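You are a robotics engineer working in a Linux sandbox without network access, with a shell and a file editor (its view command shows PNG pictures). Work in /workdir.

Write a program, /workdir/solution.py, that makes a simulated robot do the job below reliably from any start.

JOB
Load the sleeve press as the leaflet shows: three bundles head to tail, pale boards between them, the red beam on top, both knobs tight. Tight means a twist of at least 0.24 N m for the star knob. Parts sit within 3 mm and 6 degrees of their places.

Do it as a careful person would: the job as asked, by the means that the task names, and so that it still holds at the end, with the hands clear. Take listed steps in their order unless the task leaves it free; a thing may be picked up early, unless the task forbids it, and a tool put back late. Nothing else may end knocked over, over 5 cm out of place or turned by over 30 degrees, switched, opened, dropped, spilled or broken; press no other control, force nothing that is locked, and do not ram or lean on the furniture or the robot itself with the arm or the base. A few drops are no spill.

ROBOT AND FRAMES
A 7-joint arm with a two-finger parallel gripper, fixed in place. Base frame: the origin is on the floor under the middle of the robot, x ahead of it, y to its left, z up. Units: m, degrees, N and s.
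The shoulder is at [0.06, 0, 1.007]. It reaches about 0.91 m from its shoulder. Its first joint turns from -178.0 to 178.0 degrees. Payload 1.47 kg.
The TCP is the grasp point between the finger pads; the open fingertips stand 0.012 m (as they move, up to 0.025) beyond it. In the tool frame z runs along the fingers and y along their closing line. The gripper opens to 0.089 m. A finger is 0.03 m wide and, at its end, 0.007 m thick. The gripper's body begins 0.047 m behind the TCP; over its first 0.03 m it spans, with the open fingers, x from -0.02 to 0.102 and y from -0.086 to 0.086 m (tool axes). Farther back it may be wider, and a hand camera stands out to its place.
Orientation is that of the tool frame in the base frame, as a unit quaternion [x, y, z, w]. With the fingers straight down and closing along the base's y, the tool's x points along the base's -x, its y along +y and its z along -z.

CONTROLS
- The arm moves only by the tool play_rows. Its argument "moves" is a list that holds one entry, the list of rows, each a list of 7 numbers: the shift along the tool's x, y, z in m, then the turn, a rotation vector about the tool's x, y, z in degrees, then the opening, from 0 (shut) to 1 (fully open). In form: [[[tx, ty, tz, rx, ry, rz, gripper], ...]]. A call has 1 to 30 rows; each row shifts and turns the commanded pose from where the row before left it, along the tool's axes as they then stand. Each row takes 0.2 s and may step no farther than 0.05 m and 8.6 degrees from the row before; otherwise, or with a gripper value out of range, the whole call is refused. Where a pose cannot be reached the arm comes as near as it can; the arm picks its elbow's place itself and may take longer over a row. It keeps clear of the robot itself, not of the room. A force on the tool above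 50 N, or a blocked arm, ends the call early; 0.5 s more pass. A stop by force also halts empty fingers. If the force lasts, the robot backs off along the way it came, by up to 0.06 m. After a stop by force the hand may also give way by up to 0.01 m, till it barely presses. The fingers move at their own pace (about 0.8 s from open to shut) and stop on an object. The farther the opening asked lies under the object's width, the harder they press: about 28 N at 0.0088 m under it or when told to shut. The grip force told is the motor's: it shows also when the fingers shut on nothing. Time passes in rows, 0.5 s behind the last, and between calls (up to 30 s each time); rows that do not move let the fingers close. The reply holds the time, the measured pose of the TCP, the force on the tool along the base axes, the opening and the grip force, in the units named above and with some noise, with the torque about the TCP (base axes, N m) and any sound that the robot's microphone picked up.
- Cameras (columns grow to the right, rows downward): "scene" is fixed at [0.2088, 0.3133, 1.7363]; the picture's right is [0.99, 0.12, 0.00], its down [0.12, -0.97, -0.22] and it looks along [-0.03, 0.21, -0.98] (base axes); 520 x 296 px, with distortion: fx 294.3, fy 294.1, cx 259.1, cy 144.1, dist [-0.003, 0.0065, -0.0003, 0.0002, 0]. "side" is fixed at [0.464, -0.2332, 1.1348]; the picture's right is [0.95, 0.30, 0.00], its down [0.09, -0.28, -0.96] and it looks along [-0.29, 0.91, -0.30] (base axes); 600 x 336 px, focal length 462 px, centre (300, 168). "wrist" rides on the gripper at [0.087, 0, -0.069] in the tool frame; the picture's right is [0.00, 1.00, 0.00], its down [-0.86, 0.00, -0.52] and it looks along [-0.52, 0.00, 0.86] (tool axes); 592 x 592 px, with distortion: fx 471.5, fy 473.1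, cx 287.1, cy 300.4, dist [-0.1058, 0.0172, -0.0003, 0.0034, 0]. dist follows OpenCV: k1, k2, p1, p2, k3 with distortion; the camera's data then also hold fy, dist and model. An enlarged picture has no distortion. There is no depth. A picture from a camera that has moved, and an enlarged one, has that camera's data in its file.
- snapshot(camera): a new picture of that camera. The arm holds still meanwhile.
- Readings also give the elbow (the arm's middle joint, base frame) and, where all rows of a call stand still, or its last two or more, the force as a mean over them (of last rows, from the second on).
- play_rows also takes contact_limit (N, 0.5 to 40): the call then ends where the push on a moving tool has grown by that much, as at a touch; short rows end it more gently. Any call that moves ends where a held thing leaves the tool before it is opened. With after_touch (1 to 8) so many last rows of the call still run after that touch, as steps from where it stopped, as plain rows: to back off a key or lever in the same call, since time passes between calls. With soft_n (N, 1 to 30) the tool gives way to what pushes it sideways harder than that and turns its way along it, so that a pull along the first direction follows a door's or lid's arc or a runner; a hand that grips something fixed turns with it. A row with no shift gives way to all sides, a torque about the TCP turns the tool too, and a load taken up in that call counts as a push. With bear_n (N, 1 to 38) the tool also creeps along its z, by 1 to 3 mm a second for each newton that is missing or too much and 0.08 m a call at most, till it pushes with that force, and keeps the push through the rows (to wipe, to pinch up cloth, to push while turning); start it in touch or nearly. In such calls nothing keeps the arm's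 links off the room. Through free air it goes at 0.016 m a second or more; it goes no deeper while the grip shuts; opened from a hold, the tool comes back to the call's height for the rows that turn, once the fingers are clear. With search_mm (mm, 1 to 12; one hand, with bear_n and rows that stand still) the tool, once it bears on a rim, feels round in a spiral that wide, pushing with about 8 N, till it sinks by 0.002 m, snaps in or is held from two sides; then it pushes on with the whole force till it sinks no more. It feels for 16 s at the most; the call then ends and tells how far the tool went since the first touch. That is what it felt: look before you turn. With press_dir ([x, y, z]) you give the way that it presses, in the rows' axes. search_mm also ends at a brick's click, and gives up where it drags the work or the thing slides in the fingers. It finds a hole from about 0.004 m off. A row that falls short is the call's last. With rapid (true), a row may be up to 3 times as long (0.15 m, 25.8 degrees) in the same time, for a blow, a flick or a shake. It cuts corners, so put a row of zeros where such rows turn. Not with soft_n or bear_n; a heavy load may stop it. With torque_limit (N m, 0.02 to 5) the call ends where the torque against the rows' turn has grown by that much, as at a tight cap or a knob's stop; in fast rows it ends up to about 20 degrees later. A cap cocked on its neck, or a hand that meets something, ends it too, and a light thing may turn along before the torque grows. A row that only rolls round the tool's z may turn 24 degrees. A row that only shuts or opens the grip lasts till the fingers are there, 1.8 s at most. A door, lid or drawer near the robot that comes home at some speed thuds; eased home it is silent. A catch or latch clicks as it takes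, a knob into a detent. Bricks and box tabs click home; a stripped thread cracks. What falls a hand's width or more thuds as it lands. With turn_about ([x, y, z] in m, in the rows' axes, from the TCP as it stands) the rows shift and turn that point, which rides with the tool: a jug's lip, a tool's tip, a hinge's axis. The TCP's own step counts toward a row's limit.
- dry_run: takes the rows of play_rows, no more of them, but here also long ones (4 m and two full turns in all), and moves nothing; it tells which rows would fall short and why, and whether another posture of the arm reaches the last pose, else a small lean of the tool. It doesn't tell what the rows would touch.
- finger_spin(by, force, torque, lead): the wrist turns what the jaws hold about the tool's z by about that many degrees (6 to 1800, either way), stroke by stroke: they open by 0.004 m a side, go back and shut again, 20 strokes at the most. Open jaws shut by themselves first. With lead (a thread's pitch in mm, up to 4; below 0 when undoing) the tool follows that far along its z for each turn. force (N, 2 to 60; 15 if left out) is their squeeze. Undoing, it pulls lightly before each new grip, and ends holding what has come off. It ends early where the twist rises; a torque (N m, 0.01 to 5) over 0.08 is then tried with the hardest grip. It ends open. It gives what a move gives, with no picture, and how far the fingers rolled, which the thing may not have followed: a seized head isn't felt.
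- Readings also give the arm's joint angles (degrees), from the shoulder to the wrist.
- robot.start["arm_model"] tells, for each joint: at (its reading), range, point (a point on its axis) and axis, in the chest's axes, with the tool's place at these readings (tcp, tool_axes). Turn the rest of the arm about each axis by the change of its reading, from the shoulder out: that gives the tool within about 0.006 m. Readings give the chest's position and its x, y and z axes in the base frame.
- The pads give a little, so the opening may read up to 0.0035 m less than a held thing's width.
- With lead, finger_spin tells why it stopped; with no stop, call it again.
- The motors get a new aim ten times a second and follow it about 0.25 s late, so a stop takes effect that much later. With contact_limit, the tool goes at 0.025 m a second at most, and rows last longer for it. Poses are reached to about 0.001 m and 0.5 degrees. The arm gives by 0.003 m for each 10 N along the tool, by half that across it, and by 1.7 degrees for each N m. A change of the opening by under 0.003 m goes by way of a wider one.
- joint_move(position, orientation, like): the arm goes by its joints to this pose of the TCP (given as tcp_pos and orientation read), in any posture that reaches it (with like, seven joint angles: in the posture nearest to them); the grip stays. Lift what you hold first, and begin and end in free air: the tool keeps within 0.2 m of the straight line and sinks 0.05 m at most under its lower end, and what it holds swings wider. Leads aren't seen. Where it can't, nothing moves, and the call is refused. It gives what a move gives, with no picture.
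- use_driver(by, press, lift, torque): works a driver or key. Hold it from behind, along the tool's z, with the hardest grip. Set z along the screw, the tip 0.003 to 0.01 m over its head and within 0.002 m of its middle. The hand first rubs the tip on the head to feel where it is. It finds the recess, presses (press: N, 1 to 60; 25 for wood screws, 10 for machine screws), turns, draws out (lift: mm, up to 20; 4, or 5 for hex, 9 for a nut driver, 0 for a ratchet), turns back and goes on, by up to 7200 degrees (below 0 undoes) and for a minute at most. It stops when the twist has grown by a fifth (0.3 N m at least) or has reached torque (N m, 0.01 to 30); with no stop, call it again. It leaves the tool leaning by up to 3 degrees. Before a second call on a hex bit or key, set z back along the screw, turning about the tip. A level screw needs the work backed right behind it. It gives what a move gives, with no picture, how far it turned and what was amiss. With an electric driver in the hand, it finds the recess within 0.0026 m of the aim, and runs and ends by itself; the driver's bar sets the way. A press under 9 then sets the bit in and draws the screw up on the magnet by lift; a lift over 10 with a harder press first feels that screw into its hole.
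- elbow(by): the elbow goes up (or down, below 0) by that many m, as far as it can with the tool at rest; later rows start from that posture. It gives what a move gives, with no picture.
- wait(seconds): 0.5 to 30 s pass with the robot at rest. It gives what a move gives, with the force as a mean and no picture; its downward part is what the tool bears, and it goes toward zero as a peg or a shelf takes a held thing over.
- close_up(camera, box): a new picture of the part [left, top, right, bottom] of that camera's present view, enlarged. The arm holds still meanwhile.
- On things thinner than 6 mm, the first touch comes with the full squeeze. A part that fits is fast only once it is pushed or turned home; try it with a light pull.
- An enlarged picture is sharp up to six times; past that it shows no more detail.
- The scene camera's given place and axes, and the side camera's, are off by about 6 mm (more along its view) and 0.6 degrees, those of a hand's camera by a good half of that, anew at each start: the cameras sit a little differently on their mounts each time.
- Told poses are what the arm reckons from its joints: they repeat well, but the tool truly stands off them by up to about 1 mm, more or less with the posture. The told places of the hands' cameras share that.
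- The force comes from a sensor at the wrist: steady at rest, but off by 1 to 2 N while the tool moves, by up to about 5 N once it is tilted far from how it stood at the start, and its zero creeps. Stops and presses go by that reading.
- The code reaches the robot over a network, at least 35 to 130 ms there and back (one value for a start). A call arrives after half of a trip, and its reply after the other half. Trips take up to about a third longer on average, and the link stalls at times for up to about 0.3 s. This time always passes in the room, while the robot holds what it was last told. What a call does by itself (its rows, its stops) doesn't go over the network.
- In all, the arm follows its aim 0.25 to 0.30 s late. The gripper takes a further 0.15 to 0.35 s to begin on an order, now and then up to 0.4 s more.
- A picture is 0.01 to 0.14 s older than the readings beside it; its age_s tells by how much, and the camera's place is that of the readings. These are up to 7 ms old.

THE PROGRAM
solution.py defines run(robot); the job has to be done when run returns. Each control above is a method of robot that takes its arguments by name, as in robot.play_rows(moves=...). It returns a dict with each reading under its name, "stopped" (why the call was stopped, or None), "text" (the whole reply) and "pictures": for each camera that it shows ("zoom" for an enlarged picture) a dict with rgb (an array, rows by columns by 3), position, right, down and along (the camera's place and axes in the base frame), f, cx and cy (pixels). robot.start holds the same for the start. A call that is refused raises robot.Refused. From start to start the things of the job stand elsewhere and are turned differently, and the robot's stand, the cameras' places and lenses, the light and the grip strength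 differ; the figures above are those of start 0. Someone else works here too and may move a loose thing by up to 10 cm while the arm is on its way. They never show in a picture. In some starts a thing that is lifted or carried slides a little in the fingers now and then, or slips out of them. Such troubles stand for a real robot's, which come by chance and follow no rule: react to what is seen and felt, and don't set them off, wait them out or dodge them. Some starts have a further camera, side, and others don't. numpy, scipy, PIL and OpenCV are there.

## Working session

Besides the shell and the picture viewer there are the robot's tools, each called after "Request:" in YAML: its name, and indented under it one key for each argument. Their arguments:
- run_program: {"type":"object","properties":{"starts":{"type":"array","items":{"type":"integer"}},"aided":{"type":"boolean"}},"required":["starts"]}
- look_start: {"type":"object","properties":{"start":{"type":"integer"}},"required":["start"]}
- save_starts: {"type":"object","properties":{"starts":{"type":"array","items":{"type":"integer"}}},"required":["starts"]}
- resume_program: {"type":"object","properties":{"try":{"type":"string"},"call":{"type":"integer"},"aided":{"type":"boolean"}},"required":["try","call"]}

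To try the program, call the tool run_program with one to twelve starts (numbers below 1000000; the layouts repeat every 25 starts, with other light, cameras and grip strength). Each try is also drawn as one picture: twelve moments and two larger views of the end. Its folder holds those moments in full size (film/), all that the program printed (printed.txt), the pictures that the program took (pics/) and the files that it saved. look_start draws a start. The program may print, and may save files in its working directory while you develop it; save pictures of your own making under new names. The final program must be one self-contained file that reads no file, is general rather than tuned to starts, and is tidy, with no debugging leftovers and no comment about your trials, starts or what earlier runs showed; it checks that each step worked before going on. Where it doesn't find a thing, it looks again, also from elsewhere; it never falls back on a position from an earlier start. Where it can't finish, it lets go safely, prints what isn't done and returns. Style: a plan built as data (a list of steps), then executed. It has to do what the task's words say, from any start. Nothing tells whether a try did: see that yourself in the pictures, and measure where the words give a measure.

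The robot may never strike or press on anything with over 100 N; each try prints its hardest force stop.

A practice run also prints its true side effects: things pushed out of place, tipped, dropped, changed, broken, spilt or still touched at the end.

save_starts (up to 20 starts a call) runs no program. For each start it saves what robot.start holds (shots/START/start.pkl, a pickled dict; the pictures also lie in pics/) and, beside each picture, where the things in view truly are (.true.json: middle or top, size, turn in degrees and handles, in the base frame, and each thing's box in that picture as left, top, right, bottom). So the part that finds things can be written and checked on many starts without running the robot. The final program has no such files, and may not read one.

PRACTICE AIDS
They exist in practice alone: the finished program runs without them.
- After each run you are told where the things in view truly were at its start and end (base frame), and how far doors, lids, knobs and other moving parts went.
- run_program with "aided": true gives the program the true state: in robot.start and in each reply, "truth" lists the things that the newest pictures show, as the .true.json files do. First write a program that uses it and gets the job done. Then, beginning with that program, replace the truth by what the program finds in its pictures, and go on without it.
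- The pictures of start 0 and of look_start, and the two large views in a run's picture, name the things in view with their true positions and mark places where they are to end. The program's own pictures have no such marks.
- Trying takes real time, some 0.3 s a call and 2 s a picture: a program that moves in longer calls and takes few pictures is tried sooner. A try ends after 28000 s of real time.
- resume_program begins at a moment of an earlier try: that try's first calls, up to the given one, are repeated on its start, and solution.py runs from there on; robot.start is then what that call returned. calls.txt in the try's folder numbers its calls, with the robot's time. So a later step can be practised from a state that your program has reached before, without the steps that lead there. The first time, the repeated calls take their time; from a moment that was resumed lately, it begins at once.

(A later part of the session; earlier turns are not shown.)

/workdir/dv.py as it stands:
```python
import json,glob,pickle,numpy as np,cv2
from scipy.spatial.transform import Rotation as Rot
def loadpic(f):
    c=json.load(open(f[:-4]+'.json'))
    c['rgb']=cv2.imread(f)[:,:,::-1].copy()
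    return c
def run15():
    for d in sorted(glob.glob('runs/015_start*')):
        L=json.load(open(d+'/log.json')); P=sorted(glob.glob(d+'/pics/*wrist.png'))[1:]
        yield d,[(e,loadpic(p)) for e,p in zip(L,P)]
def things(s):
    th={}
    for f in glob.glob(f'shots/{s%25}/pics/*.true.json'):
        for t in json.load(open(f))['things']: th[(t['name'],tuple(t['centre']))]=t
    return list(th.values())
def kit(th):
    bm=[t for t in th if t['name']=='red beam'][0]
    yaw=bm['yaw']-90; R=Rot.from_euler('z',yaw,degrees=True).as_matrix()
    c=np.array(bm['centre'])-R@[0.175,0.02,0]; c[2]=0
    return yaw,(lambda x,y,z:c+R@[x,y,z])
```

```bash
mkdir -p /workdir/src; cd /workdir; cat > src/a_geo.py <<'E'
"""Load the sleeve press: bundle, board, bundle, board, bundle, beam, two knobs.

Lengths are in metres and angles in degrees. Poses are 4x4 matrices in the base frame. The press
frame has its origin in the middle of the bed's top face, x to the right as the leaflet shows it
and y away from the robot. A part's frame has its origin in the middle of its top face and x along
its length (on a bundle, towards the wide end).
"""
from dataclasses import dataclass

import cv2
import numpy as np
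from scipy.ndimage import gaussian_filter1d
from scipy.optimize import least_squares
from scipy.spatial.transform import Rotation

# ---------------------------------------------------------------------------------- geometry

UP = np.array([0.0, 0.0, 1.0])


def wrap(angle, period=360):
    return (angle + period / 2) % period - period / 2


def spin(axis, angle):
    return Rotation.from_euler(axis, angle, degrees=True).as_matrix()


def frame(axes=np.eye(3), origin=(0, 0, 0)):
    pose = np.eye(4)
    pose[:3, :3], pose[:3, 3] = axes, origin
    return pose


def level(origin, yaw=0.0):
    return frame(spin("z", yaw), origin)


def nudge(change):
    """The pose for a shift and a rotation vector."""
    return frame(Rotation.from_rotvec(change[3:], degrees=True).as_matrix(), change[:3])


def shifted(pose, shift):
    return frame(pose[:3, :3], pose[:3, 3] + shift)


def carry(pose, points):
    return np.asarray(points, float) @ pose[:3, :3].T + pose[:3, 3]


def inverse(pose):
    return np.linalg.inv(pose)


def yaw_of(pose):
    return np.degrees(np.arctan2(pose[1, 0], pose[0, 0]))


def slant_of(pose):
    return np.degrees(np.arccos(np.clip(pose[2, 2], -1, 1)))


def gap(a, b):
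    """The level distance between two poses."""
    return np.hypot(*(a[:2, 3] - b[:2, 3]))


def twist(a, b):
    return np.degrees(Rotation.from_matrix(a[:3, :3].T @ b[:3, :3]).magnitude())


def fingertip(opening):
    """How far the fingertips stand beyond the TCP."""
    return np.interp(opening, [0, 0.018, 0.04, 0.055, 0.071, 0.089],
                     [0.0245, 0.0253, 0.024, 0.0222, 0.0185, 0.0123])


E
cat > src/b_parts.py <<'E'
# ------------------------------------------------------------------------------------- parts

# Weights of red, green and blue by which a face is brighter than what lies round it.
GREY, RED, PALE, WHITE = (-1, 0, 1), (0.7, -0.7, 0), (0.6, 0.4, 0), (0, 0.4, 0.6)


@dataclass(frozen=True, eq=False)
class Kind:
    """The shape of a part. A row of edges holds a point of the top face's border, its outward
    normal, the colour weights, and how far below that point the side face ends in that colour."""
    name: str
    size: tuple
    period: float
    edges: np.ndarray
    grip: float = 0.0


def border(corners, colour, side=0.0, spacing=0.004):
    """Edge rows along a line through the corners, with the face to its left."""
    rows = []
    for a, b in zip(np.array(corners[:-1]), np.array(corners[1:])):
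        length = np.linalg.norm(b - a)
        count = max(1, round(length / spacing))
        normal = np.array([b[1] - a[1], a[0] - b[0]]) / length
        rows += [[*(a + (b - a) * (k + 0.5) / count), 0, *normal, 0, *colour, side]
                 for k in range(count)]
    return rows


def oblong(length, width, colour, side=0.0, narrow=None):
    x, wide, slim = length / 2, width / 2, (narrow or width) / 2
    return (border([(-x, -slim), (x, -wide)], colour, side)
            + border([(x, wide), (-x, slim)], colour, side)
            + border([(x, -wide), (x, wide)], colour, side, 0.002)
            + border([(-x, slim), (-x, -slim)], colour, side, 0.002))


def hole(x, radius):
    turn = np.linspace(2 * np.pi, 0, 17)
    return border(np.c_[x + radius * np.cos(turn), radius * np.sin(turn)], PALE)


def star(radius, depth, lobes):
    turn = np.linspace(0, 2 * np.pi, 8 * lobes + 1)
    reach = radius - depth * (1 - np.cos(lobes * turn)) / 2
    return border(np.c_[reach * np.cos(turn), reach * np.sin(turn)], GREY, 0.013)


def strap(half, width):
    return (border([(half, width), (half, -width)], (0, 0, 0.6), spacing=0.002)
            + border([(-half, -width), (-half, width)], (0, 0, 0.6), spacing=0.002))


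ROD_X, ROD_HEIGHT = 0.095, 0.111
BED = Kind("press bed", (0.230, 0.084, 0.016), 180, np.array(oblong(0.230, 0.084, GREY, 0.016)))
BUNDLE = Kind("bundle", (0.150, 0.057, 0.020), 360,
              np.array(oblong(0.150, 0.056, WHITE, narrow=0.034) + strap(0.012, 0.020)), 0.046)
BOARD = Kind("board", (0.220, 0.056, 0.010), 180,
             np.array(oblong(0.220, 0.056, PALE) + hole(ROD_X, 0.0055) + hole(-ROD_X, 0.0055)), 0.056)
BEAM = Kind("beam", (0.220, 0.040, 0.016), 180,
            np.array(oblong(0.220, 0.040, RED, 0.016) + hole(ROD_X, 0.0055) + hole(-ROD_X, 0.0055)),
            0.040)
KNOB = Kind("knob", (0.036, 0.036, 0.021), 45, np.array(star(0.018, 0.003, 8) + hole(0, 0.0043)), 0.036)


E
cat > src/c_vision.py <<'E'
# ------------------------------------------------------------------------------------ vision


class View:
    """A picture with its camera. mount is the camera's true pose within the told one."""

    def __init__(self, picture, mount=np.eye(4)):
        axes = np.column_stack([picture["right"], picture["down"], picture["along"]])
        self.told = frame(Rotation.from_matrix(axes).as_matrix(), picture["position"])
        self.mount = mount
        self.focal = np.array([picture["f"], picture.get("fy", picture["f"])])
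        self.centre = np.array([picture["cx"], picture["cy"]])
        self.dist = picture.get("dist", [0] * 5)
        self.rgb = cv2.GaussianBlur(np.float32(picture["rgb"]), (0, 0), 0.7) + 8
        self.clear = np.pad(np.ones(np.array(self.rgb.shape[:2]) - 4, np.float32), 2)

    @property
    def pose(self):
        return self.told @ self.mount

    def project(self, points):
        local = carry(inverse(self.pose), points)
        x, y = np.clip(local[:, :2] / np.maximum(local[:, 2:], 1e-3), -1.3, 1.3).T
        k1, k2, p1, p2, k3 = self.dist
        r = x * x + y * y
        swell = 1 + r * (k1 + r * (k2 + r * k3))
        return self.centre + self.focal * np.c_[x * swell + 2 * p1 * x * y + p2 * (r + 2 * x * x),
                                                y * swell + 2 * p2 * x * y + p1 * (r + 2 * y * y)]

    def hide_fingers(self, tool, opening):
        tip = fingertip(opening)
        for side in (-1, 1):
            corners = [(x, side * (opening / 2 + y), z)
                       for z, thick in ((tip + 0.001, 0.009), (-0.01, 0.028), (-0.04, 0.045))
                       for x in (-0.017, 0.017) for y in (-0.0005, thick)]
            hull = cv2.convexHull(np.int32(self.project(carry(tool, corners))))
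            cv2.fillConvexPoly(self.clear, hull, 0)

    def sample(self, pixels):
        """The colours at a grid of pixels, and which of them show the room."""
        pixels = np.float32(pixels)
        return (cv2.remap(self.rgb, pixels, None, cv2.INTER_LINEAR, borderMode=cv2.BORDER_REPLICATE),
                cv2.remap(self.clear, pixels, None, cv2.INTER_NEAREST) > 0.5)

    def from_above(self, pose, half, step):
        """The logarithm of the colours on a square of the pose's xy plane; rows run along y."""
        ticks = np.arange(-half, half + 1) * step
        grid = np.stack([*np.meshgrid(ticks, ticks), np.zeros((len(ticks),) * 2)], -1)
        rgb, clear = self.sample(self.project(carry(pose, grid.reshape(-1, 3))).reshape(*grid.shape[:2], 2))
        return np.log(rgb), clear


@dataclass
class Edges:
    """Points of a part's border, paired with the edges found for them in a picture."""
    view: View
    points: np.ndarray
    pixels: np.ndarray
    normals: np.ndarray
    expected: int

    def misses(self, pose):
        return np.sum((self.view.project(carry(pose, self.points)) - self.pixels) * self.normals, 1)


def find_edges(view, kind, pose, reach):
    """Searches across the part's border, up to reach pixels either way."""
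    points, outward, colour, side = np.split(kind.edges, [3, 6, 9], axis=1)
    facing = np.sum((carry(inverse(pose), view.pose[:3, 3]) - points) * outward, 1) > 0
    points = points - side * facing[:, None] * UP
    pixels = view.project(carry(pose, points))
    along = view.project(carry(pose, points + 1e-4 * np.cross(UP, outward))) - pixels
    along /= np.linalg.norm(along, axis=1, keepdims=True) + 1e-12
    normals = np.c_[-along[:, 1], along[:, 0]]
    steps = np.arange(-reach - 4, reach + 4.1, 0.25)
    lines = pixels[:, None] + steps[:, None] * normals[:, None]
    rgb, clear = view.sample(lines)
    rgb = (rgb + view.sample(lines + along[:, None])[0] + view.sample(lines - along[:, None])[0]) / 3
    fall = -10 * gaussian_filter1d(rgb, 3, axis=1, order=1) / gaussian_filter1d(rgb, 16, axis=1)
    fall = np.sum(fall * colour[:, None], 2) * clear
    peaks = (fall >= np.roll(fall, 1, 1)) & (fall > np.roll(fall, -1, 1)) & (abs(steps) <= reach)
    best = np.argmax(peaks * fall * (1 - 0.6 * abs(steps) / reach), 1)
    rows = np.arange(len(best))
    visible = clear[:, abs(steps) <= 3].all(1)
    good = visible & peaks[rows, best] & (fall[rows, best] > 0.04)
    return Edges(view, points[good], lines[rows, best][good], normals[good], int(visible.sum()))


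@dataclass
class Sighting:
    """A fitted pose, the share of the border that is in view, and the share of that which fits."""
    pose: np.ndarray
    seen: float
    match: float


LYING = np.array([0.01, 0.01, 0.003, 0.5, 0.5, 5])


def fit(view, kind, guess, spread=LYING, reaches=(12, 6, 3, 2)):
    """Moves the part from the guess till its border lies on the picture's edges."""
    change = np.zeros(6)
    for reach in reaches:
        edges = find_edges(view, kind, guess @ nudge(change * spread), reach)
        change = least_squares(lambda c: np.r_[edges.misses(guess @ nudge(c * spread)), c], change,
                               loss="cauchy", f_scale=reach / 3, max_nfev=15).x
    pose = guess @ nudge(change * spread)
    return Sighting(pose, edges.expected / len(kind.edges),
                    np.sum(abs(edges.misses(pose)) < 1.2) / max(edges.expected, 1))


def candidates(view, kind, centre, radius, count):
    """The level poses round centre at which the part's border shows the most contrast."""
    step = 0.001 if kind is KNOB else 0.002
    half, margin = round(radius / step), round((kind.size[0] / 2 + 0.02) / step)
    colours, clear = view.from_above(level(centre), half + margin, step)
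    edges = kind.edges[::max(1, len(kind.edges) // 50)]
    planes = {tuple(c): np.where(clear, cv2.blur(colours @ np.float32(c), (2, 2), anchor=(0, 0)), np.nan)
              for c in edges[:, 6:9]}
    best = np.zeros((2 * half + 1,) * 2)
    yaws = np.zeros_like(best)
    for yaw in np.arange(0, kind.period, 15 if kind is KNOB else 3):
        turn = spin("z", yaw)
        total, seen = np.zeros(best.shape, np.float32), np.zeros(best.shape, np.float32)
        for edge in edges:
            inner, outer = (np.rint(turn @ (edge[:3] + edge[3:6] * by) / step).astype(int) + margin
                            for by in (-0.003, 0.003 + edge[9] / 5))
            plane, size = planes[tuple(edge[6:9])], len(best)
            contrast = (plane[inner[1]:, inner[0]:][:size, :size]
                        - plane[outer[1]:, outer[0]:][:size, :size])
            total += np.fmax(np.minimum(contrast, 0.3), 0)
            seen += contrast == contrast
        score = total / np.maximum(seen, 0.6 * len(edges)) / 0.3
        yaws[score > best] = yaw
        best = np.maximum(best, score)
    found = []
    while len(found) < count and best.max() > 0.4:
        row, column = np.unravel_index(best.argmax(), best.shape)
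        found.append(level(centre + step * np.array([column - half, row - half, 0]), yaws[row, column]))
        cv2.circle(best, (int(column), int(row)), round(0.025 / step), 0, -1)
    return found


E
cat src/a_geo.py src/b_parts.py src/c_vision.py > V.py
cat > t1.py <<'E'
from dv import *
from V import *
import time
def mkview(e,p,mount=np.eye(4)):
    v=View(p,mount); v.hide_fingers(frame(Rot.from_quat(e['q']).as_matrix(),e['tcp']),e['w']); return v
def overlay(v,items,scale=1):
    im=np.clip(v.rgb-8,0,255)[:,:,::-1].copy(); im[v.clear<.5]+=(40,0,40); im=np.clip(im,0,255).astype(np.uint8)
    im=cv2.resize(im,None,fx=scale,fy=scale,interpolation=cv2.INTER_CUBIC)
    for kind,pose in items:
        E=find_edges(v,kind,pose,2); m=abs(E.misses(pose))
        for q in v.project(carry(pose,kind.edges[:,:3])): cv2.circle(im,tuple(np.int32((q+.5)*scale)),1,(255,0,0),-1)
        for q,mm in zip(E.pixels,m): cv2.circle(im,tuple(np.int32((q+.5)*scale)),1,(0,255,0) if mm<1.2 else (0,0,255),-1)
    return im
def grid(ims,cols,f):
    ims=ims+[np.zeros_like(ims[0])]*(-len(ims)%cols)
    cv2.imwrite(f,np.vstack([np.hstack(ims[i:i+cols]) for i in range(0,len(ims),cols)]))
def calibrate(views,poses):
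    bed=poses[0]; bed=level([*bed[:2,3],.768],yaw_of(bed))
    sets=[find_edges(v,BED,p,2) for v,p in zip(views,poses)]
    sc=np.array([.003,.003,.003,.35,.35,.35])
    def res(x):
        m=nudge(x[:6]*sc)
        for v in views: v.mount=m
        b=bed@nudge([x[6]*.01,x[7]*.01,0,0,0,x[8]])
        return np.concatenate([e.misses(b)*.15 for e in sets]+[x[:6]])
    r=least_squares(res,np.zeros(9),loss='soft_l1',f_scale=.3); x=r.x; res(x)
    b=bed@nudge([x[6]*.01,x[7]*.01,0,0,0,x[8]])
    return views[0].mount,b,x[:6]*sc,[np.sqrt(np.mean(e.misses(b)**2)).round(2) for e in sets]
def calib_run(d,L,verbose=True):
    yaw,K=kit(things(int(d.split('start')[1]))); views=[];poses=[]
    for e,p in L:
        if e['tag']!='cal': continue
        v=mkview(e,p); t=time.time()
        c=candidates(v,BED,K(.01,0.01,.768),.04,1)[0]; t1=time.time()
        c=level(c[:3,3],yaw+wrap(yaw_of(c)-yaw,180))
        s=fit(v,BED,c); views.append(v); poses.append(s.pose)
        if verbose: print('  ',((s.pose[:3,3]-K(0,0,.768))*1000).round(1),round(yaw_of(s.pose)-yaw,2),round(slant_of(s.pose),2),round(s.seen,2),round(s.match,2),round(t1-t,2),round(time.time()-t1,2))
    m,b,x,rms=calibrate(views,poses)
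    tb=[t for t in L[0][0]['truth'] if 'bed' in t['name']][0]
    if verbose: print(d,'mount',(x[:3]*1000).round(1),x[3:].round(2),'bed err',((b[:2,3]-tb['centre'][:2])*1000).round(1),round(yaw_of(b)-yaw,2),rms)
    return m,b,views
if __name__=='__main__':
    for d,L in run15():
        m,b,views=calib_run(d,L)
        if '26' in d: grid([overlay(v,[(BED,b)]) for v in views]+[overlay(mkview(*L[7],m),[])],3,'/tmp/m.png')
E
python3 t1.py
```

```text
   [1.8 3.  5.6] -0.03 0.53 0.99 0.96 0.06 0.03
   [2.7 0.9 5.9] -0.01 0.46 1.0 0.96 0.06 0.03
   [ 1.  -2.2  5.9] -0.02 0.61 1.0 0.96 0.06 0.03
   [ 0.1 -2.5  5.6] 0.3 0.67 1.0 0.72 0.06 0.05
   [-2.6 -0.7  5.6] -0.05 0.34 1.0 0.96 0.07 0.04
runs/015_start26 mount [-2.1 -0.   5.7] [ 0.28 -0.15  0.03] bed err [-0.2  0.8] -0.02 [np.float64(0.35), np.float64(0.39), np.float64(0.5), np.float64(1.11), np.float64(0.31)]
   [-0.9  3.7 -5.5] 0.05 0.14 0.98 0.96 0.06 0.03
   [ 0.7  3.8 -5. ] 0.04 0.15 1.0 0.96 0.06 0.03
   [ 2.7  2.2 -4.8] -0.05 0.21 1.0 0.96 0.07 0.04
   [-0.4 -2.9 -5.2] -0.04 2.72 1.0 0.77 0.08 0.05
   [ 1.1 -2.  -4.9] -0.08 0.53 1.0 0.98 0.07 0.03
runs/015_start27 mount [-0.5  3.1 -4.8] [-0.07 -0.22  0.  ] bed err [-0.9  1. ] -0.0 [np.float64(0.21), np.float64(0.34), np.float64(0.3), np.float64(1.17), np.float64(0.42)]
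   [-0.2  0.8 -5.6] -0.04 0.26 1.0 0.96 0.06 0.03
   [ 0.4  1.9 -5.5] -0.05 0.09 1.0 0.96 0.06 0.04
   [ 0.8  0.5 -6. ] -0.16 0.42 1.0 0.77 0.07 0.06
   [ 2.3  0.9 -5.4] -0.07 0.36 1.0 0.96 0.07 0.04
runs/015_start32 mount [ 0.3  1.9 -5.4] [-0.03  0.01  0.01] bed err [ 0.9 -0.3] -0.08 [np.float64(0.37), np.float64(0.39), np.float64(0.75), np.float64(0.29)]
   [-6.5  0.4 -3.8] 0.89 1.36 0.98 0.96 0.07 0.03
   [-5.6  3.7 -3.2] 1.01 1.24 1.0 0.97 0.06 0.03
   [-1.6  5.8 -2. ] 1.05 0.57 1.0 0.96 0.06 0.04
   [ 3.9  1.  -3.2] 0.84 2.73 1.0 0.78 0.07 0.04
   [ 4.8  2.4 -1.3] 0.8 1.26 1.0 0.96 0.06 0.03
runs/015_start43 mount [ 0.9  5.7 -1.7] [-0.05 -0.01 -0.05] bed err [-0.2 -0.9] 1.05 [np.float64(0.48), np.float64(0.47), np.float64(0.51), np.float64(1.17), np.float64(0.78)]
   [-1.3  2.3 -2.4] 0.13 0.32 0.99 0.96 0.06 0.03
   [-0.4  2.8 -1.9] 0.18 0.35 1.0 0.96 0.06 0.03
   [ 0.6  2.7 -1.7] 0.13 0.1 1.0 0.97 0.06 0.03
   [-1.1  2.2 -4.5] 0.19 6.74 1.0 0.75 0.06 0.04
   [ 2.2  1.7 -1.8] 0.11 0.62 1.0 0.97 0.06 0.04
runs/015_start45 mount [ 1.   1.9 -1.8] [ 0.03 -0.04 -0.  ] bed err [0.2 1.3] 0.14 [np.float64(0.47), np.float64(0.48), np.float64(0.52), np.float64(1.39), np.float64(0.44)]
   [-4.2  1.7 -7.2] -0.09 0.38 1.0 0.96 0.06 0.03
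   [-2.   4.4 -6.2] -0.01 0.61 1.0 0.96 0.06 0.04
   [-0.6  1.9 -7.9] -0.09 0.26 1.0 0.67 0.06 0.04
   [ 3.7  2.3 -6.8] -0.04 0.07 1.0 0.96 0.06 0.04
runs/015_start46 mount [ 1.2  4.1 -6.6] [-0.14  0.05 -0.  ] bed err [-1.5  0.5] -0.05 [np.float64(0.35), np.float64(0.42), np.float64(0.96), np.float64(0.33)]
```

View /tmp/m.png

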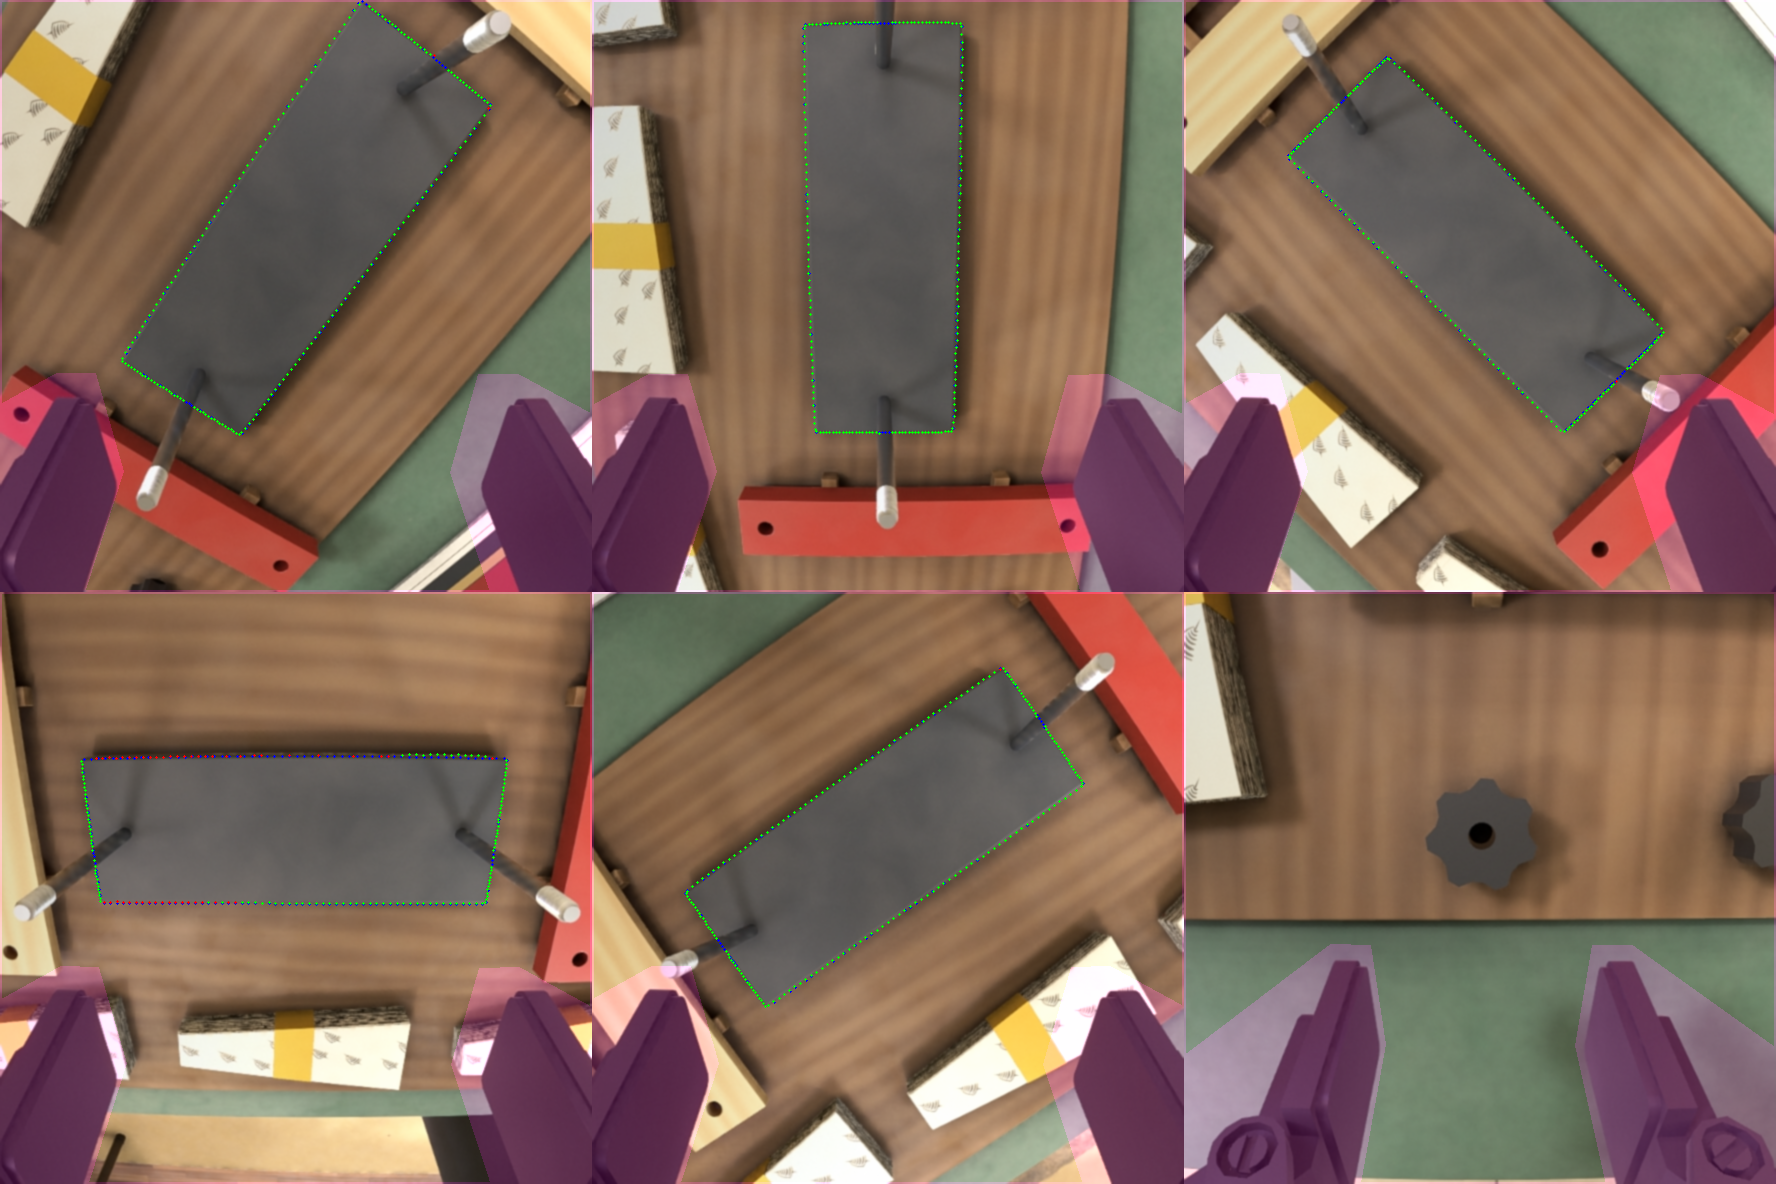

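```bash
cd /workdir; cat > t2.py <<'E'
from t1 import *
def calib2(d,L,use=('cal','survey')):
    yaw,K=kit(things(int(d.split('start')[1]))); views=[];poses=[]
    for e,p in L:
        if e['tag'] not in use: continue
        v=mkview(e,p)
        c=candidates(v,BED,K(.01,0.01,.768),.04,1)[0]
        c=level(c[:3,3],yaw+wrap(yaw_of(c)-yaw,180))
        s=fit(v,BED,c); views.append(v); poses.append(s.pose)
    m,b,x,rms=calibrate(views,poses)
    tb=[t for t in L[0][0]['truth'] if 'bed' in t['name']][0]
    print(d,'mount',(x[:3]*1000).round(1),x[3:].round(2),'bed err',((b[:2,3]-tb['centre'][:2])*1000).round(1),round(yaw_of(b)-yaw,2),np.array(rms))
    return m,b,views
if __name__=='__main__':
  ims=[]
  for d,L in run15():
    m,b,views=calib2(d,L)
    if '26' in d or '45' in d:
        def rect(v,t,z,half,step):
            c,_=v.from_above(level([*t['centre'][:2],z],t['yaw']),half,step); im=np.clip(np.exp(c)-8,0,255)[:,:,::-1].astype(np.uint8).copy()
            return im
        for e,p in L:
            v=mkview(e,p,m)
            if e['tag']=='knob':
                t=min([t for t in e['truth'] if 'knob' in t['name']],key=lambda t:np.linalg.norm(v.project([t['centre']])-[296,296]))
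                ims.append(np.clip(rect(v,t,.773,220,.0001)*2.,0,255).astype(np.uint8))
            if e['tag']=='bundle':
                t=min([t for t in e['truth'] if 'bundle' in t['name']],key=lambda t:np.linalg.norm(v.project([t['centre']])-[296,296]))
                ims.append(rect(v,t,.772,220,.0004))
        v=views[3]; q=v.project(carry(b,[[-.06,-.042,0]]))[0].astype(int)
        im=cv2.resize(np.clip(v.rgb-8,0,255)[q[1]-20:q[1]+21,q[0]-20:q[0]+21,::-1].astype(np.uint8),(441,441),interpolation=cv2.INTER_NEAREST)
        for z in (0,-.016):
            u=(v.project(carry(b,[[-.06,-.042,z]]))[0]-q+20.5)*441/41; cv2.circle(im,tuple(u.astype(int)),3,(0,255,0),-1)
        ims.append(im)
  grid(ims,3,'/tmp/m.png')
E
python3 t2.py
```

```text
runs/015_start26 mount [-1.9 -0.4  5.7] [ 0.21 -0.17 -0.12] bed err [-0.2  0.8] 0.13 [0.38 0.39 0.51 1.13 0.3  1.31 1.3 ]
runs/015_start27 mount [ 0.2  3.1 -4.7] [-0.07 -0.34 -0.13] bed err [-0.9  1.1] 0.12 [0.22 0.34 0.28 1.18 0.41 1.06 0.71]
runs/015_start32 mount [ 0.8  2.4 -5.3] [ 0.07 -0.09 -0.02] bed err [ 0.9 -0.3] -0.07 [0.36 0.38 0.77 0.27 1.48 1.05]
runs/015_start43 mount [ 3.6  4.3 -1.8] [-0.32 -0.67  0.89] bed err [-0.2 -0.7] 0.0 [0.6  0.53 0.62 1.22 0.7  1.44 0.91]
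runs/015_start45 mount [ 1.2  0.  -2. ] [-0.34 -0.08  0.12] bed err [0.3 1.2] 0.02 [0.58 0.56 0.59 1.38 0.41 1.27 1.5 ]
runs/015_start46 mount [ 0.5  3.5 -6.6] [-0.25  0.2  -0.08] bed err [-1.4  0.5] 0.04 [0.36 0.42 0.97 0.32 1.1  1.57]
```

View /tmp/m.png

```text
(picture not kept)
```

```bash
cd /workdir; cat > t3.py <<'E'
from t2 import *
ims=[]
for d,L in run15():
    m,b,views=calib2(d,L)
    # residual per side
    for v in views:
        E=find_edges(v,BED,b,5); ms=E.misses(b); P=E.points
        out=[]
        for nm,sel in (('-y',P[:,1]<-.0419),('+y',P[:,1]>.0419),('+x',P[:,0]>.1149),('-x',P[:,0]<-.1149)):
            if sel.sum()>5: out.append(f"{nm}{'*' if P[sel,2].mean()<-.008 else ' '}{np.median(ms[sel]):5.1f}")
        if '26' in d or '45' in d: print('   ',' | '.join(out), (carry(inverse(b),v.pose[:3,3])*1000).round())
    if '26' in d or '45' in d:
      for v,pt in ((views[3],(-.06,.042)),(views[5],(-.115,.02)),(views[6],(.115,.02))):
        q=v.project(carry(b,[[*pt,-.008]]))[0].astype(int)
        im=cv2.resize(np.clip((v.rgb-8)*1.5,0,255)[q[1]-20:q[1]+21,q[0]-20:q[0]+21,::-1].astype(np.uint8),(328,328),interpolation=cv2.INTER_NEAREST)
        for z in (0,-.016):
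            u=(v.project(carry(b,[[*pt,z]]))[0]-q+20.5)*8; cv2.circle(im,tuple(u.astype(int)),3,(0,255,0),-1)
        ims.append(im)
grid(ims,3,'/tmp/m.png')
E
python3 t3.py | grep -v runs
```

```text
    -y  -0.2 | +y   0.2 | +x  -0.2 | -x   0.0 [-29. -24. 251.]
    -y   0.0 | +y  -0.2 | +x   0.0 | -x  -0.2 [-17.  -1. 263.]
    -y   0.2 | +y   0.0 | +x  -0.7 | -x   0.2 [ 20. -21. 272.]
    -y   1.0 | +y*  1.7 | +x   0.2 | -x  -0.5 [ -1.  64. 256.]
    -y   0.2 | +y   0.0 | +x   0.0 | -x   0.0 [-12. -15. 275.]
    -y*  0.5 | +y   0.2 | -x*  2.2 [-172.  -57.  385.]
    -y*  0.7 | +y   0.2 | +x*  1.7 [169. -59. 385.]
    -y  -0.2 | +y   0.7 | +x   0.2 | -x  -0.7 [-33. -22. 258.]
    -y   0.5 | +y  -0.5 | +x  -0.7 | -x   0.2 [-19.   1. 271.]
    -y   0.0 | +y   0.5 | +x  -0.7 | -x   0.5 [ 23. -21. 280.]
    -y   1.5 | +y*  1.7 | +x   0.0 | -x   0.0 [  2.  66. 263.]
    -y   0.2 | +y   0.0 | +x   0.2 | -x  -0.5 [ -8. -17. 281.]
    -y*  0.7 | +y   0.0 | -x*  2.1 [-169.  -59.  393.]
    -y*  1.0 | +y   0.5 | +x*  2.5 [172. -59. 393.]
```

View /tmp/m.png

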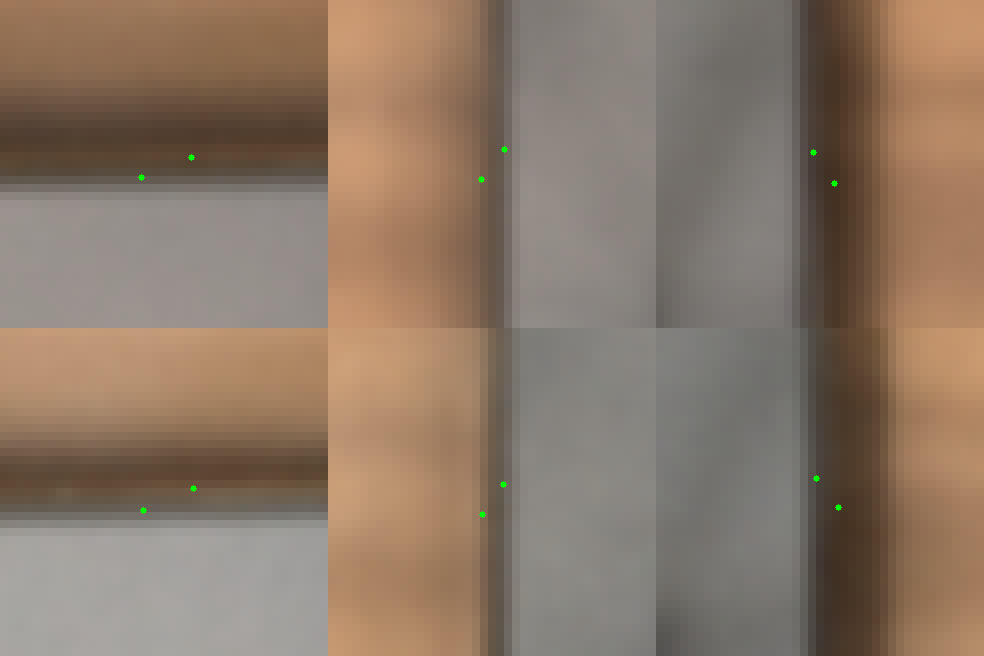

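```bash
cd /workdir; python3 - <<'E'
s=open('src/b_parts.py').read()
s=s.replace("oblong(0.230, 0.084, GREY, 0.016)","oblong(0.230, 0.084, GREY)")
s=s.replace("oblong(0.150, 0.056, WHITE, narrow=0.034) + strap(0.012, 0.020)","oblong(0.150, 0.056, WHITE, narrow=0.027) + strap(0.013, 0.018)")
s=s.replace("45, np.array(star(0.018, 0.003, 8)","360 / 7, np.array(star(0.018, 0.0035, 7)")
open('src/b_parts.py','w').write(s)
E
cat src/a_geo.py src/b_parts.py src/c_vision.py > V.py
cat > t4.py <<'E'
from t2 import *
KN={'bundle':BUNDLE,'pressing':BOARD,'beam':BEAM,'knob':KNOB}
if __name__=='__main__':
  ims=[]
  for d,L in run15():
    m,b,views=calib2(d,L)
    for e,p in L:
        if e['tag'] not in KN: continue
        v=mkview(e,p,m); kind=KN[e['tag']]
        t=min([t for t in e['truth'] if e['tag'] in t['name']],key=lambda t:np.linalg.norm(v.project([t['centre']])-[296,250]))
        top=np.array([*t['centre'][:2],t['foot_top_z'][1]])
        c=candidates(v,kind,top+[.004,.003,0],.03,1)[0]
        s=fit(v,kind,c); E=find_edges(v,kind,s.pose,4); ms=E.misses(s.pose); P=E.points; px=v.focal[0]/np.linalg.norm(v.pose[:3,3]-top)/1000
        L2=kind.size[0]/2-1e-4
        if kind is KNOB: sel={'rim':np.hypot(*P.T[:2])>.01,'hole':np.hypot(*P.T[:2])<.01}
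        else:
            hole=(np.hypot(abs(P[:,0])-.095,P[:,1])<.007); st=(abs(abs(P[:,0])-.013)<1e-5)&(abs(P[:,1])<.018)
            lg=~hole&~st&(abs(P[:,0])<L2)
            sel={'+x':P[:,0]>L2,'-x':P[:,0]<-L2,'long+':lg&(P[:,0]>0),'long-':lg&(P[:,0]<0),'hole':hole,'strap':st}
        print('  ',kind.name,((s.pose[:3,3]-top)*1000).round(1),round(wrap(yaw_of(s.pose)-t['yaw'],kind.period),1),round(slant_of(s.pose),1),round(s.seen,2),round(s.match,2),' '.join(f'{k} {np.mean(np.clip(ms[q],-2,2))/px:.2f}' for k,q in sel.items() if q.sum()>3))
        if '26' in d or '43' in d: ims.append(overlay(v,[(kind,s.pose)]))
  grid([cv2.resize(i,None,fx=.8,fy=.8,interpolation=cv2.INTER_AREA) for i in ims],4,'/tmp/m.png')
E
python3 t4.py
```

```text
runs/015_start26 mount [-2.1  0.8  5.9] [ 0.44 -0.13 -0.11] bed err [-0.1  0.8] 0.08 [0.3  0.34 0.46 0.51 0.27 0.31 0.61]
   knob [0.3 0.5 3.9] 6.1 0.0 1.0 0.97 rim 0.00 hole -0.17
   beam [1.9 0.4 4.7] 0.1 0.5 0.82 0.87 -x 0.03 long+ 0.05 long- -0.03 hole -0.44
   bundle [-0.4  0.1  3.5] 0.2 1.3 1.0 0.87 +x 0.00 -x -0.06 long+ -0.14 long- 0.25 strap -0.15
   board [-0.2  0.3  1.9] 0.0 0.1 0.82 0.93 -x -0.00 long+ -0.03 long- -0.04 hole -0.36
runs/015_start27 mount [ 0.2  4.3 -4.6] [ 0.15 -0.34 -0.13] bed err [-0.8  1. ] 0.09 [0.21 0.32 0.26 0.42 0.24 0.42 0.86]
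   knob [-0.4  0.4  3.2] 6.5 0.0 1.0 0.96 rim 0.00 hole -0.27
   beam [-1.2  0.5  1.4] 0.2 0.1 0.87 0.84 -x 0.01 long+ -0.13 long- -0.09 hole -0.39
   bundle [-1.7 -0.1  2.7] 0.2 1.4 1.0 0.9 +x 0.00 -x -0.06 long+ -0.16 long- 0.26 strap -0.18
   board [-1.5  1.1  1.4] 0.1 0.1 0.84 0.91 -x 0.02 long+ -0.05 long- -0.03 hole -0.41
runs/015_start32 mount [ 1.2  3.6 -5.2] [ 0.29 -0.17 -0.04] bed err [ 0.9 -0.3] -0.04 [0.36 0.45 0.59 0.28 0.4  0.62]
   knob [ 0.9 -0.5  3.9] 6.4 0.0 1.0 0.96 rim 0.00 hole -0.23
   beam [1.4 0.5 4.1] -0.1 0.1 0.86 0.84 -x -0.01 long+ 0.00 long- -0.07 hole -0.29
   bundle [-0.6  0.6  1.9] 0.6 0.8 1.0 0.96 +x 0.01 -x -0.09 long+ -0.21 long- 0.13 strap -0.11Traceback (most recent call last):
  File "/workdir/t4.py", line 12, in <module>
    c=candidates(v,kind,top+[.004,.003,0],.03,1)[0]
      ~~~~~~~~~~~~~~~~~~~~~~~~~~~~~~~~~~~~~~~~~~^^^
IndexError: list index out of range
```

```bash
cd /workdir; python3 - <<'E'
s=open('t1.py').read()
s=s.replace("np.concatenate([e.misses(b)*.15 for e in sets]+[x[:6]])","np.concatenate([(e.misses(b)-x[9])*.15 for e in sets]+[x[:6]*.5])").replace("np.zeros(9),loss","np.zeros(10),loss").replace("[np.sqrt(np.mean(e.misses(b)**2)).round(2) for e in sets]","[np.sqrt(np.mean((e.misses(b)-x[9])**2)).round(2) for e in sets]+[x[9].round(2)]")
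open('t1.py','w').write(s)
s=open('t4.py').read()
s=s.replace("c=candidates(v,kind,top+[.004,.003,0],.03,1)[0]","c=candidates(v,kind,top+[.004,.003,0],.03,1)\n        if not c: continue\n        c=level([*c[0][:2,3],top[2]],yaw_of(c[0]))").replace("s=fit(v,kind,c);","s=fit(v,kind,c,LYING*[1,1,1e-3,1e-3,1e-3,1]);")
open('t4.py','w').write(s)
E
python3 t4.py
```

```text
runs/015_start26 mount [-2.   1.   5.8] [ 0.46 -0.15 -0.12] bed err [-0.1  0.8] 0.08 [ 0.31  0.34  0.45  0.51  0.28  0.29  0.59 -0.03]
   knob [0.4 0.1 0. ] 5.3 0.0 1.0 0.51 rim -0.39 hole -0.08
   beam [-1.5  0.3  0. ] 0.2 0.0 0.86 0.6 -x -0.05 long+ -0.40 long- -0.52 hole -0.35
   bundle [-0.4 -0.8  0. ] -0.1 0.0 1.0 0.77 +x -0.21 long+ -0.42 long- -0.26 strap 0.05
   board [-1.2  0.2  0. ] 0.0 0.0 0.84 0.9 -x -0.09 long+ -0.32 long- -0.27 hole -0.40
runs/015_start27 mount [ 0.7  4.4 -4.8] [ 0.17 -0.42 -0.16] bed err [-0.8  1.1] 0.1 [ 0.24  0.32  0.29  0.45  0.25  0.43  0.72 -0.1 ]
   knob [-0.2  0.2  0. ] 6.4 0.0 1.0 0.83 rim -0.32 hole -0.24
   beam [-1.9  0.4  0. ] 0.2 0.0 0.87 0.77 -x -0.05 long+ -0.30 long- -0.21 hole -0.36
   bundle [-1.7 -0.7  0. ] 0.1 0.0 1.0 0.86 +x 0.02 long+ -0.35 long- -0.16 strap -0.03
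   board [-2.1  1.   0. ] 0.1 0.0 0.85 0.9 -x -0.07 long+ -0.27 long- -0.23 hole -0.41
runs/015_start32 mount [ 1.7  3.8 -5.2] [ 0.32 -0.27 -0.06] bed err [ 0.8 -0.2] -0.04 [ 0.36  0.46  0.58  0.3   0.4   0.54 -0.02]
   knob [ 1.2 -0.6  0. ] 6.4 0.0 1.0 0.67 rim -0.36 hole -0.13
   beam [-0.3 -1.2  0. ] -0.1 0.0 0.87 0.65 -x -0.05 long+ -0.37 long- -0.42 hole -0.42
   bundle [-0.4  0.4  0. ] 0.4 0.0 1.0 0.8 +x -0.23 -x -0.83 long+ -0.38 long- -0.14 strap 0.03
runs/015_start43 mount [ 4.6  5.8 -1.4] [-0.02 -0.84  0.86] bed err [-0.1 -0.6] -0.03 [0.55 0.45 0.73 0.61 0.53 0.35 0.94 0.09]
   knob [1.4 2.3 0. ] 6.7 0.0 1.0 0.61 rim -0.35 hole -0.28
   beam [-1.4 -1.1  0. ] -0.0 0.0 0.86 0.52 -x -0.05 long+ -0.49 long- -0.51 hole -0.43
   bundle [1.9 2.  0. ] 0.5 0.0 1.0 0.8 +x -0.10 long+ -0.38 long- -0.19 strap -0.07
   board [-0.5 -2.   0. ] -0.0 0.0 0.84 0.89 -x 0.00 long+ -0.30 long- -0.28 hole -0.52
runs/015_start45 mount [ 1.5  1.4 -1.4] [-0.07 -0.12  0.11] bed err [0.4 1.2] 0.02 [0.47 0.48 0.67 0.56 0.36 0.49 0.35 0.18]
   knob [0.4 0.1 0. ] 5.5 0.0 1.0 0.56 rim -0.41 hole -0.10
   beam [-0.9  1.4  0. ] -0.0 0.0 0.87 0.54 -x -0.07 long+ -0.50 long- -0.51 hole -0.35
   bundle [-0.8  0.7  0. ] -0.3 0.0 1.0 0.75 +x -0.18 long+ -0.45 long- -0.28 strap 0.02
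   board [-1.1  1.   0. ] 0.1 0.0 0.84 0.9 -x -0.02 long+ -0.31 long- -0.23 hole -0.43
runs/015_start46 mount [-0.2  5.4 -6. ] [ 0.08  0.35 -0.04] bed err [-1.4  0.4] 0.03 [0.29 0.53 0.43 0.23 0.37 0.23 0.12]
   knob [-0.1  0.2  0. ] 6.5 0.0 1.0 0.71 rim -0.36 hole -0.14
   beam [-0.9 -0.7  0. ] 0.0 0.0 0.86 0.87 -x -0.10 long+ -0.36 long- -0.37 hole -0.42
   bundle [-0.5 -1.3  0. ] -0.1 0.0 1.0 0.83 +x -0.04 long+ -0.38 long- -0.19 strap -0.01
   board [-2.  -0.8  0. ] 0.0 0.0 0.84 0.9 -x -0.02 long+ -0.21 long- -0.14 hole -0.43
```

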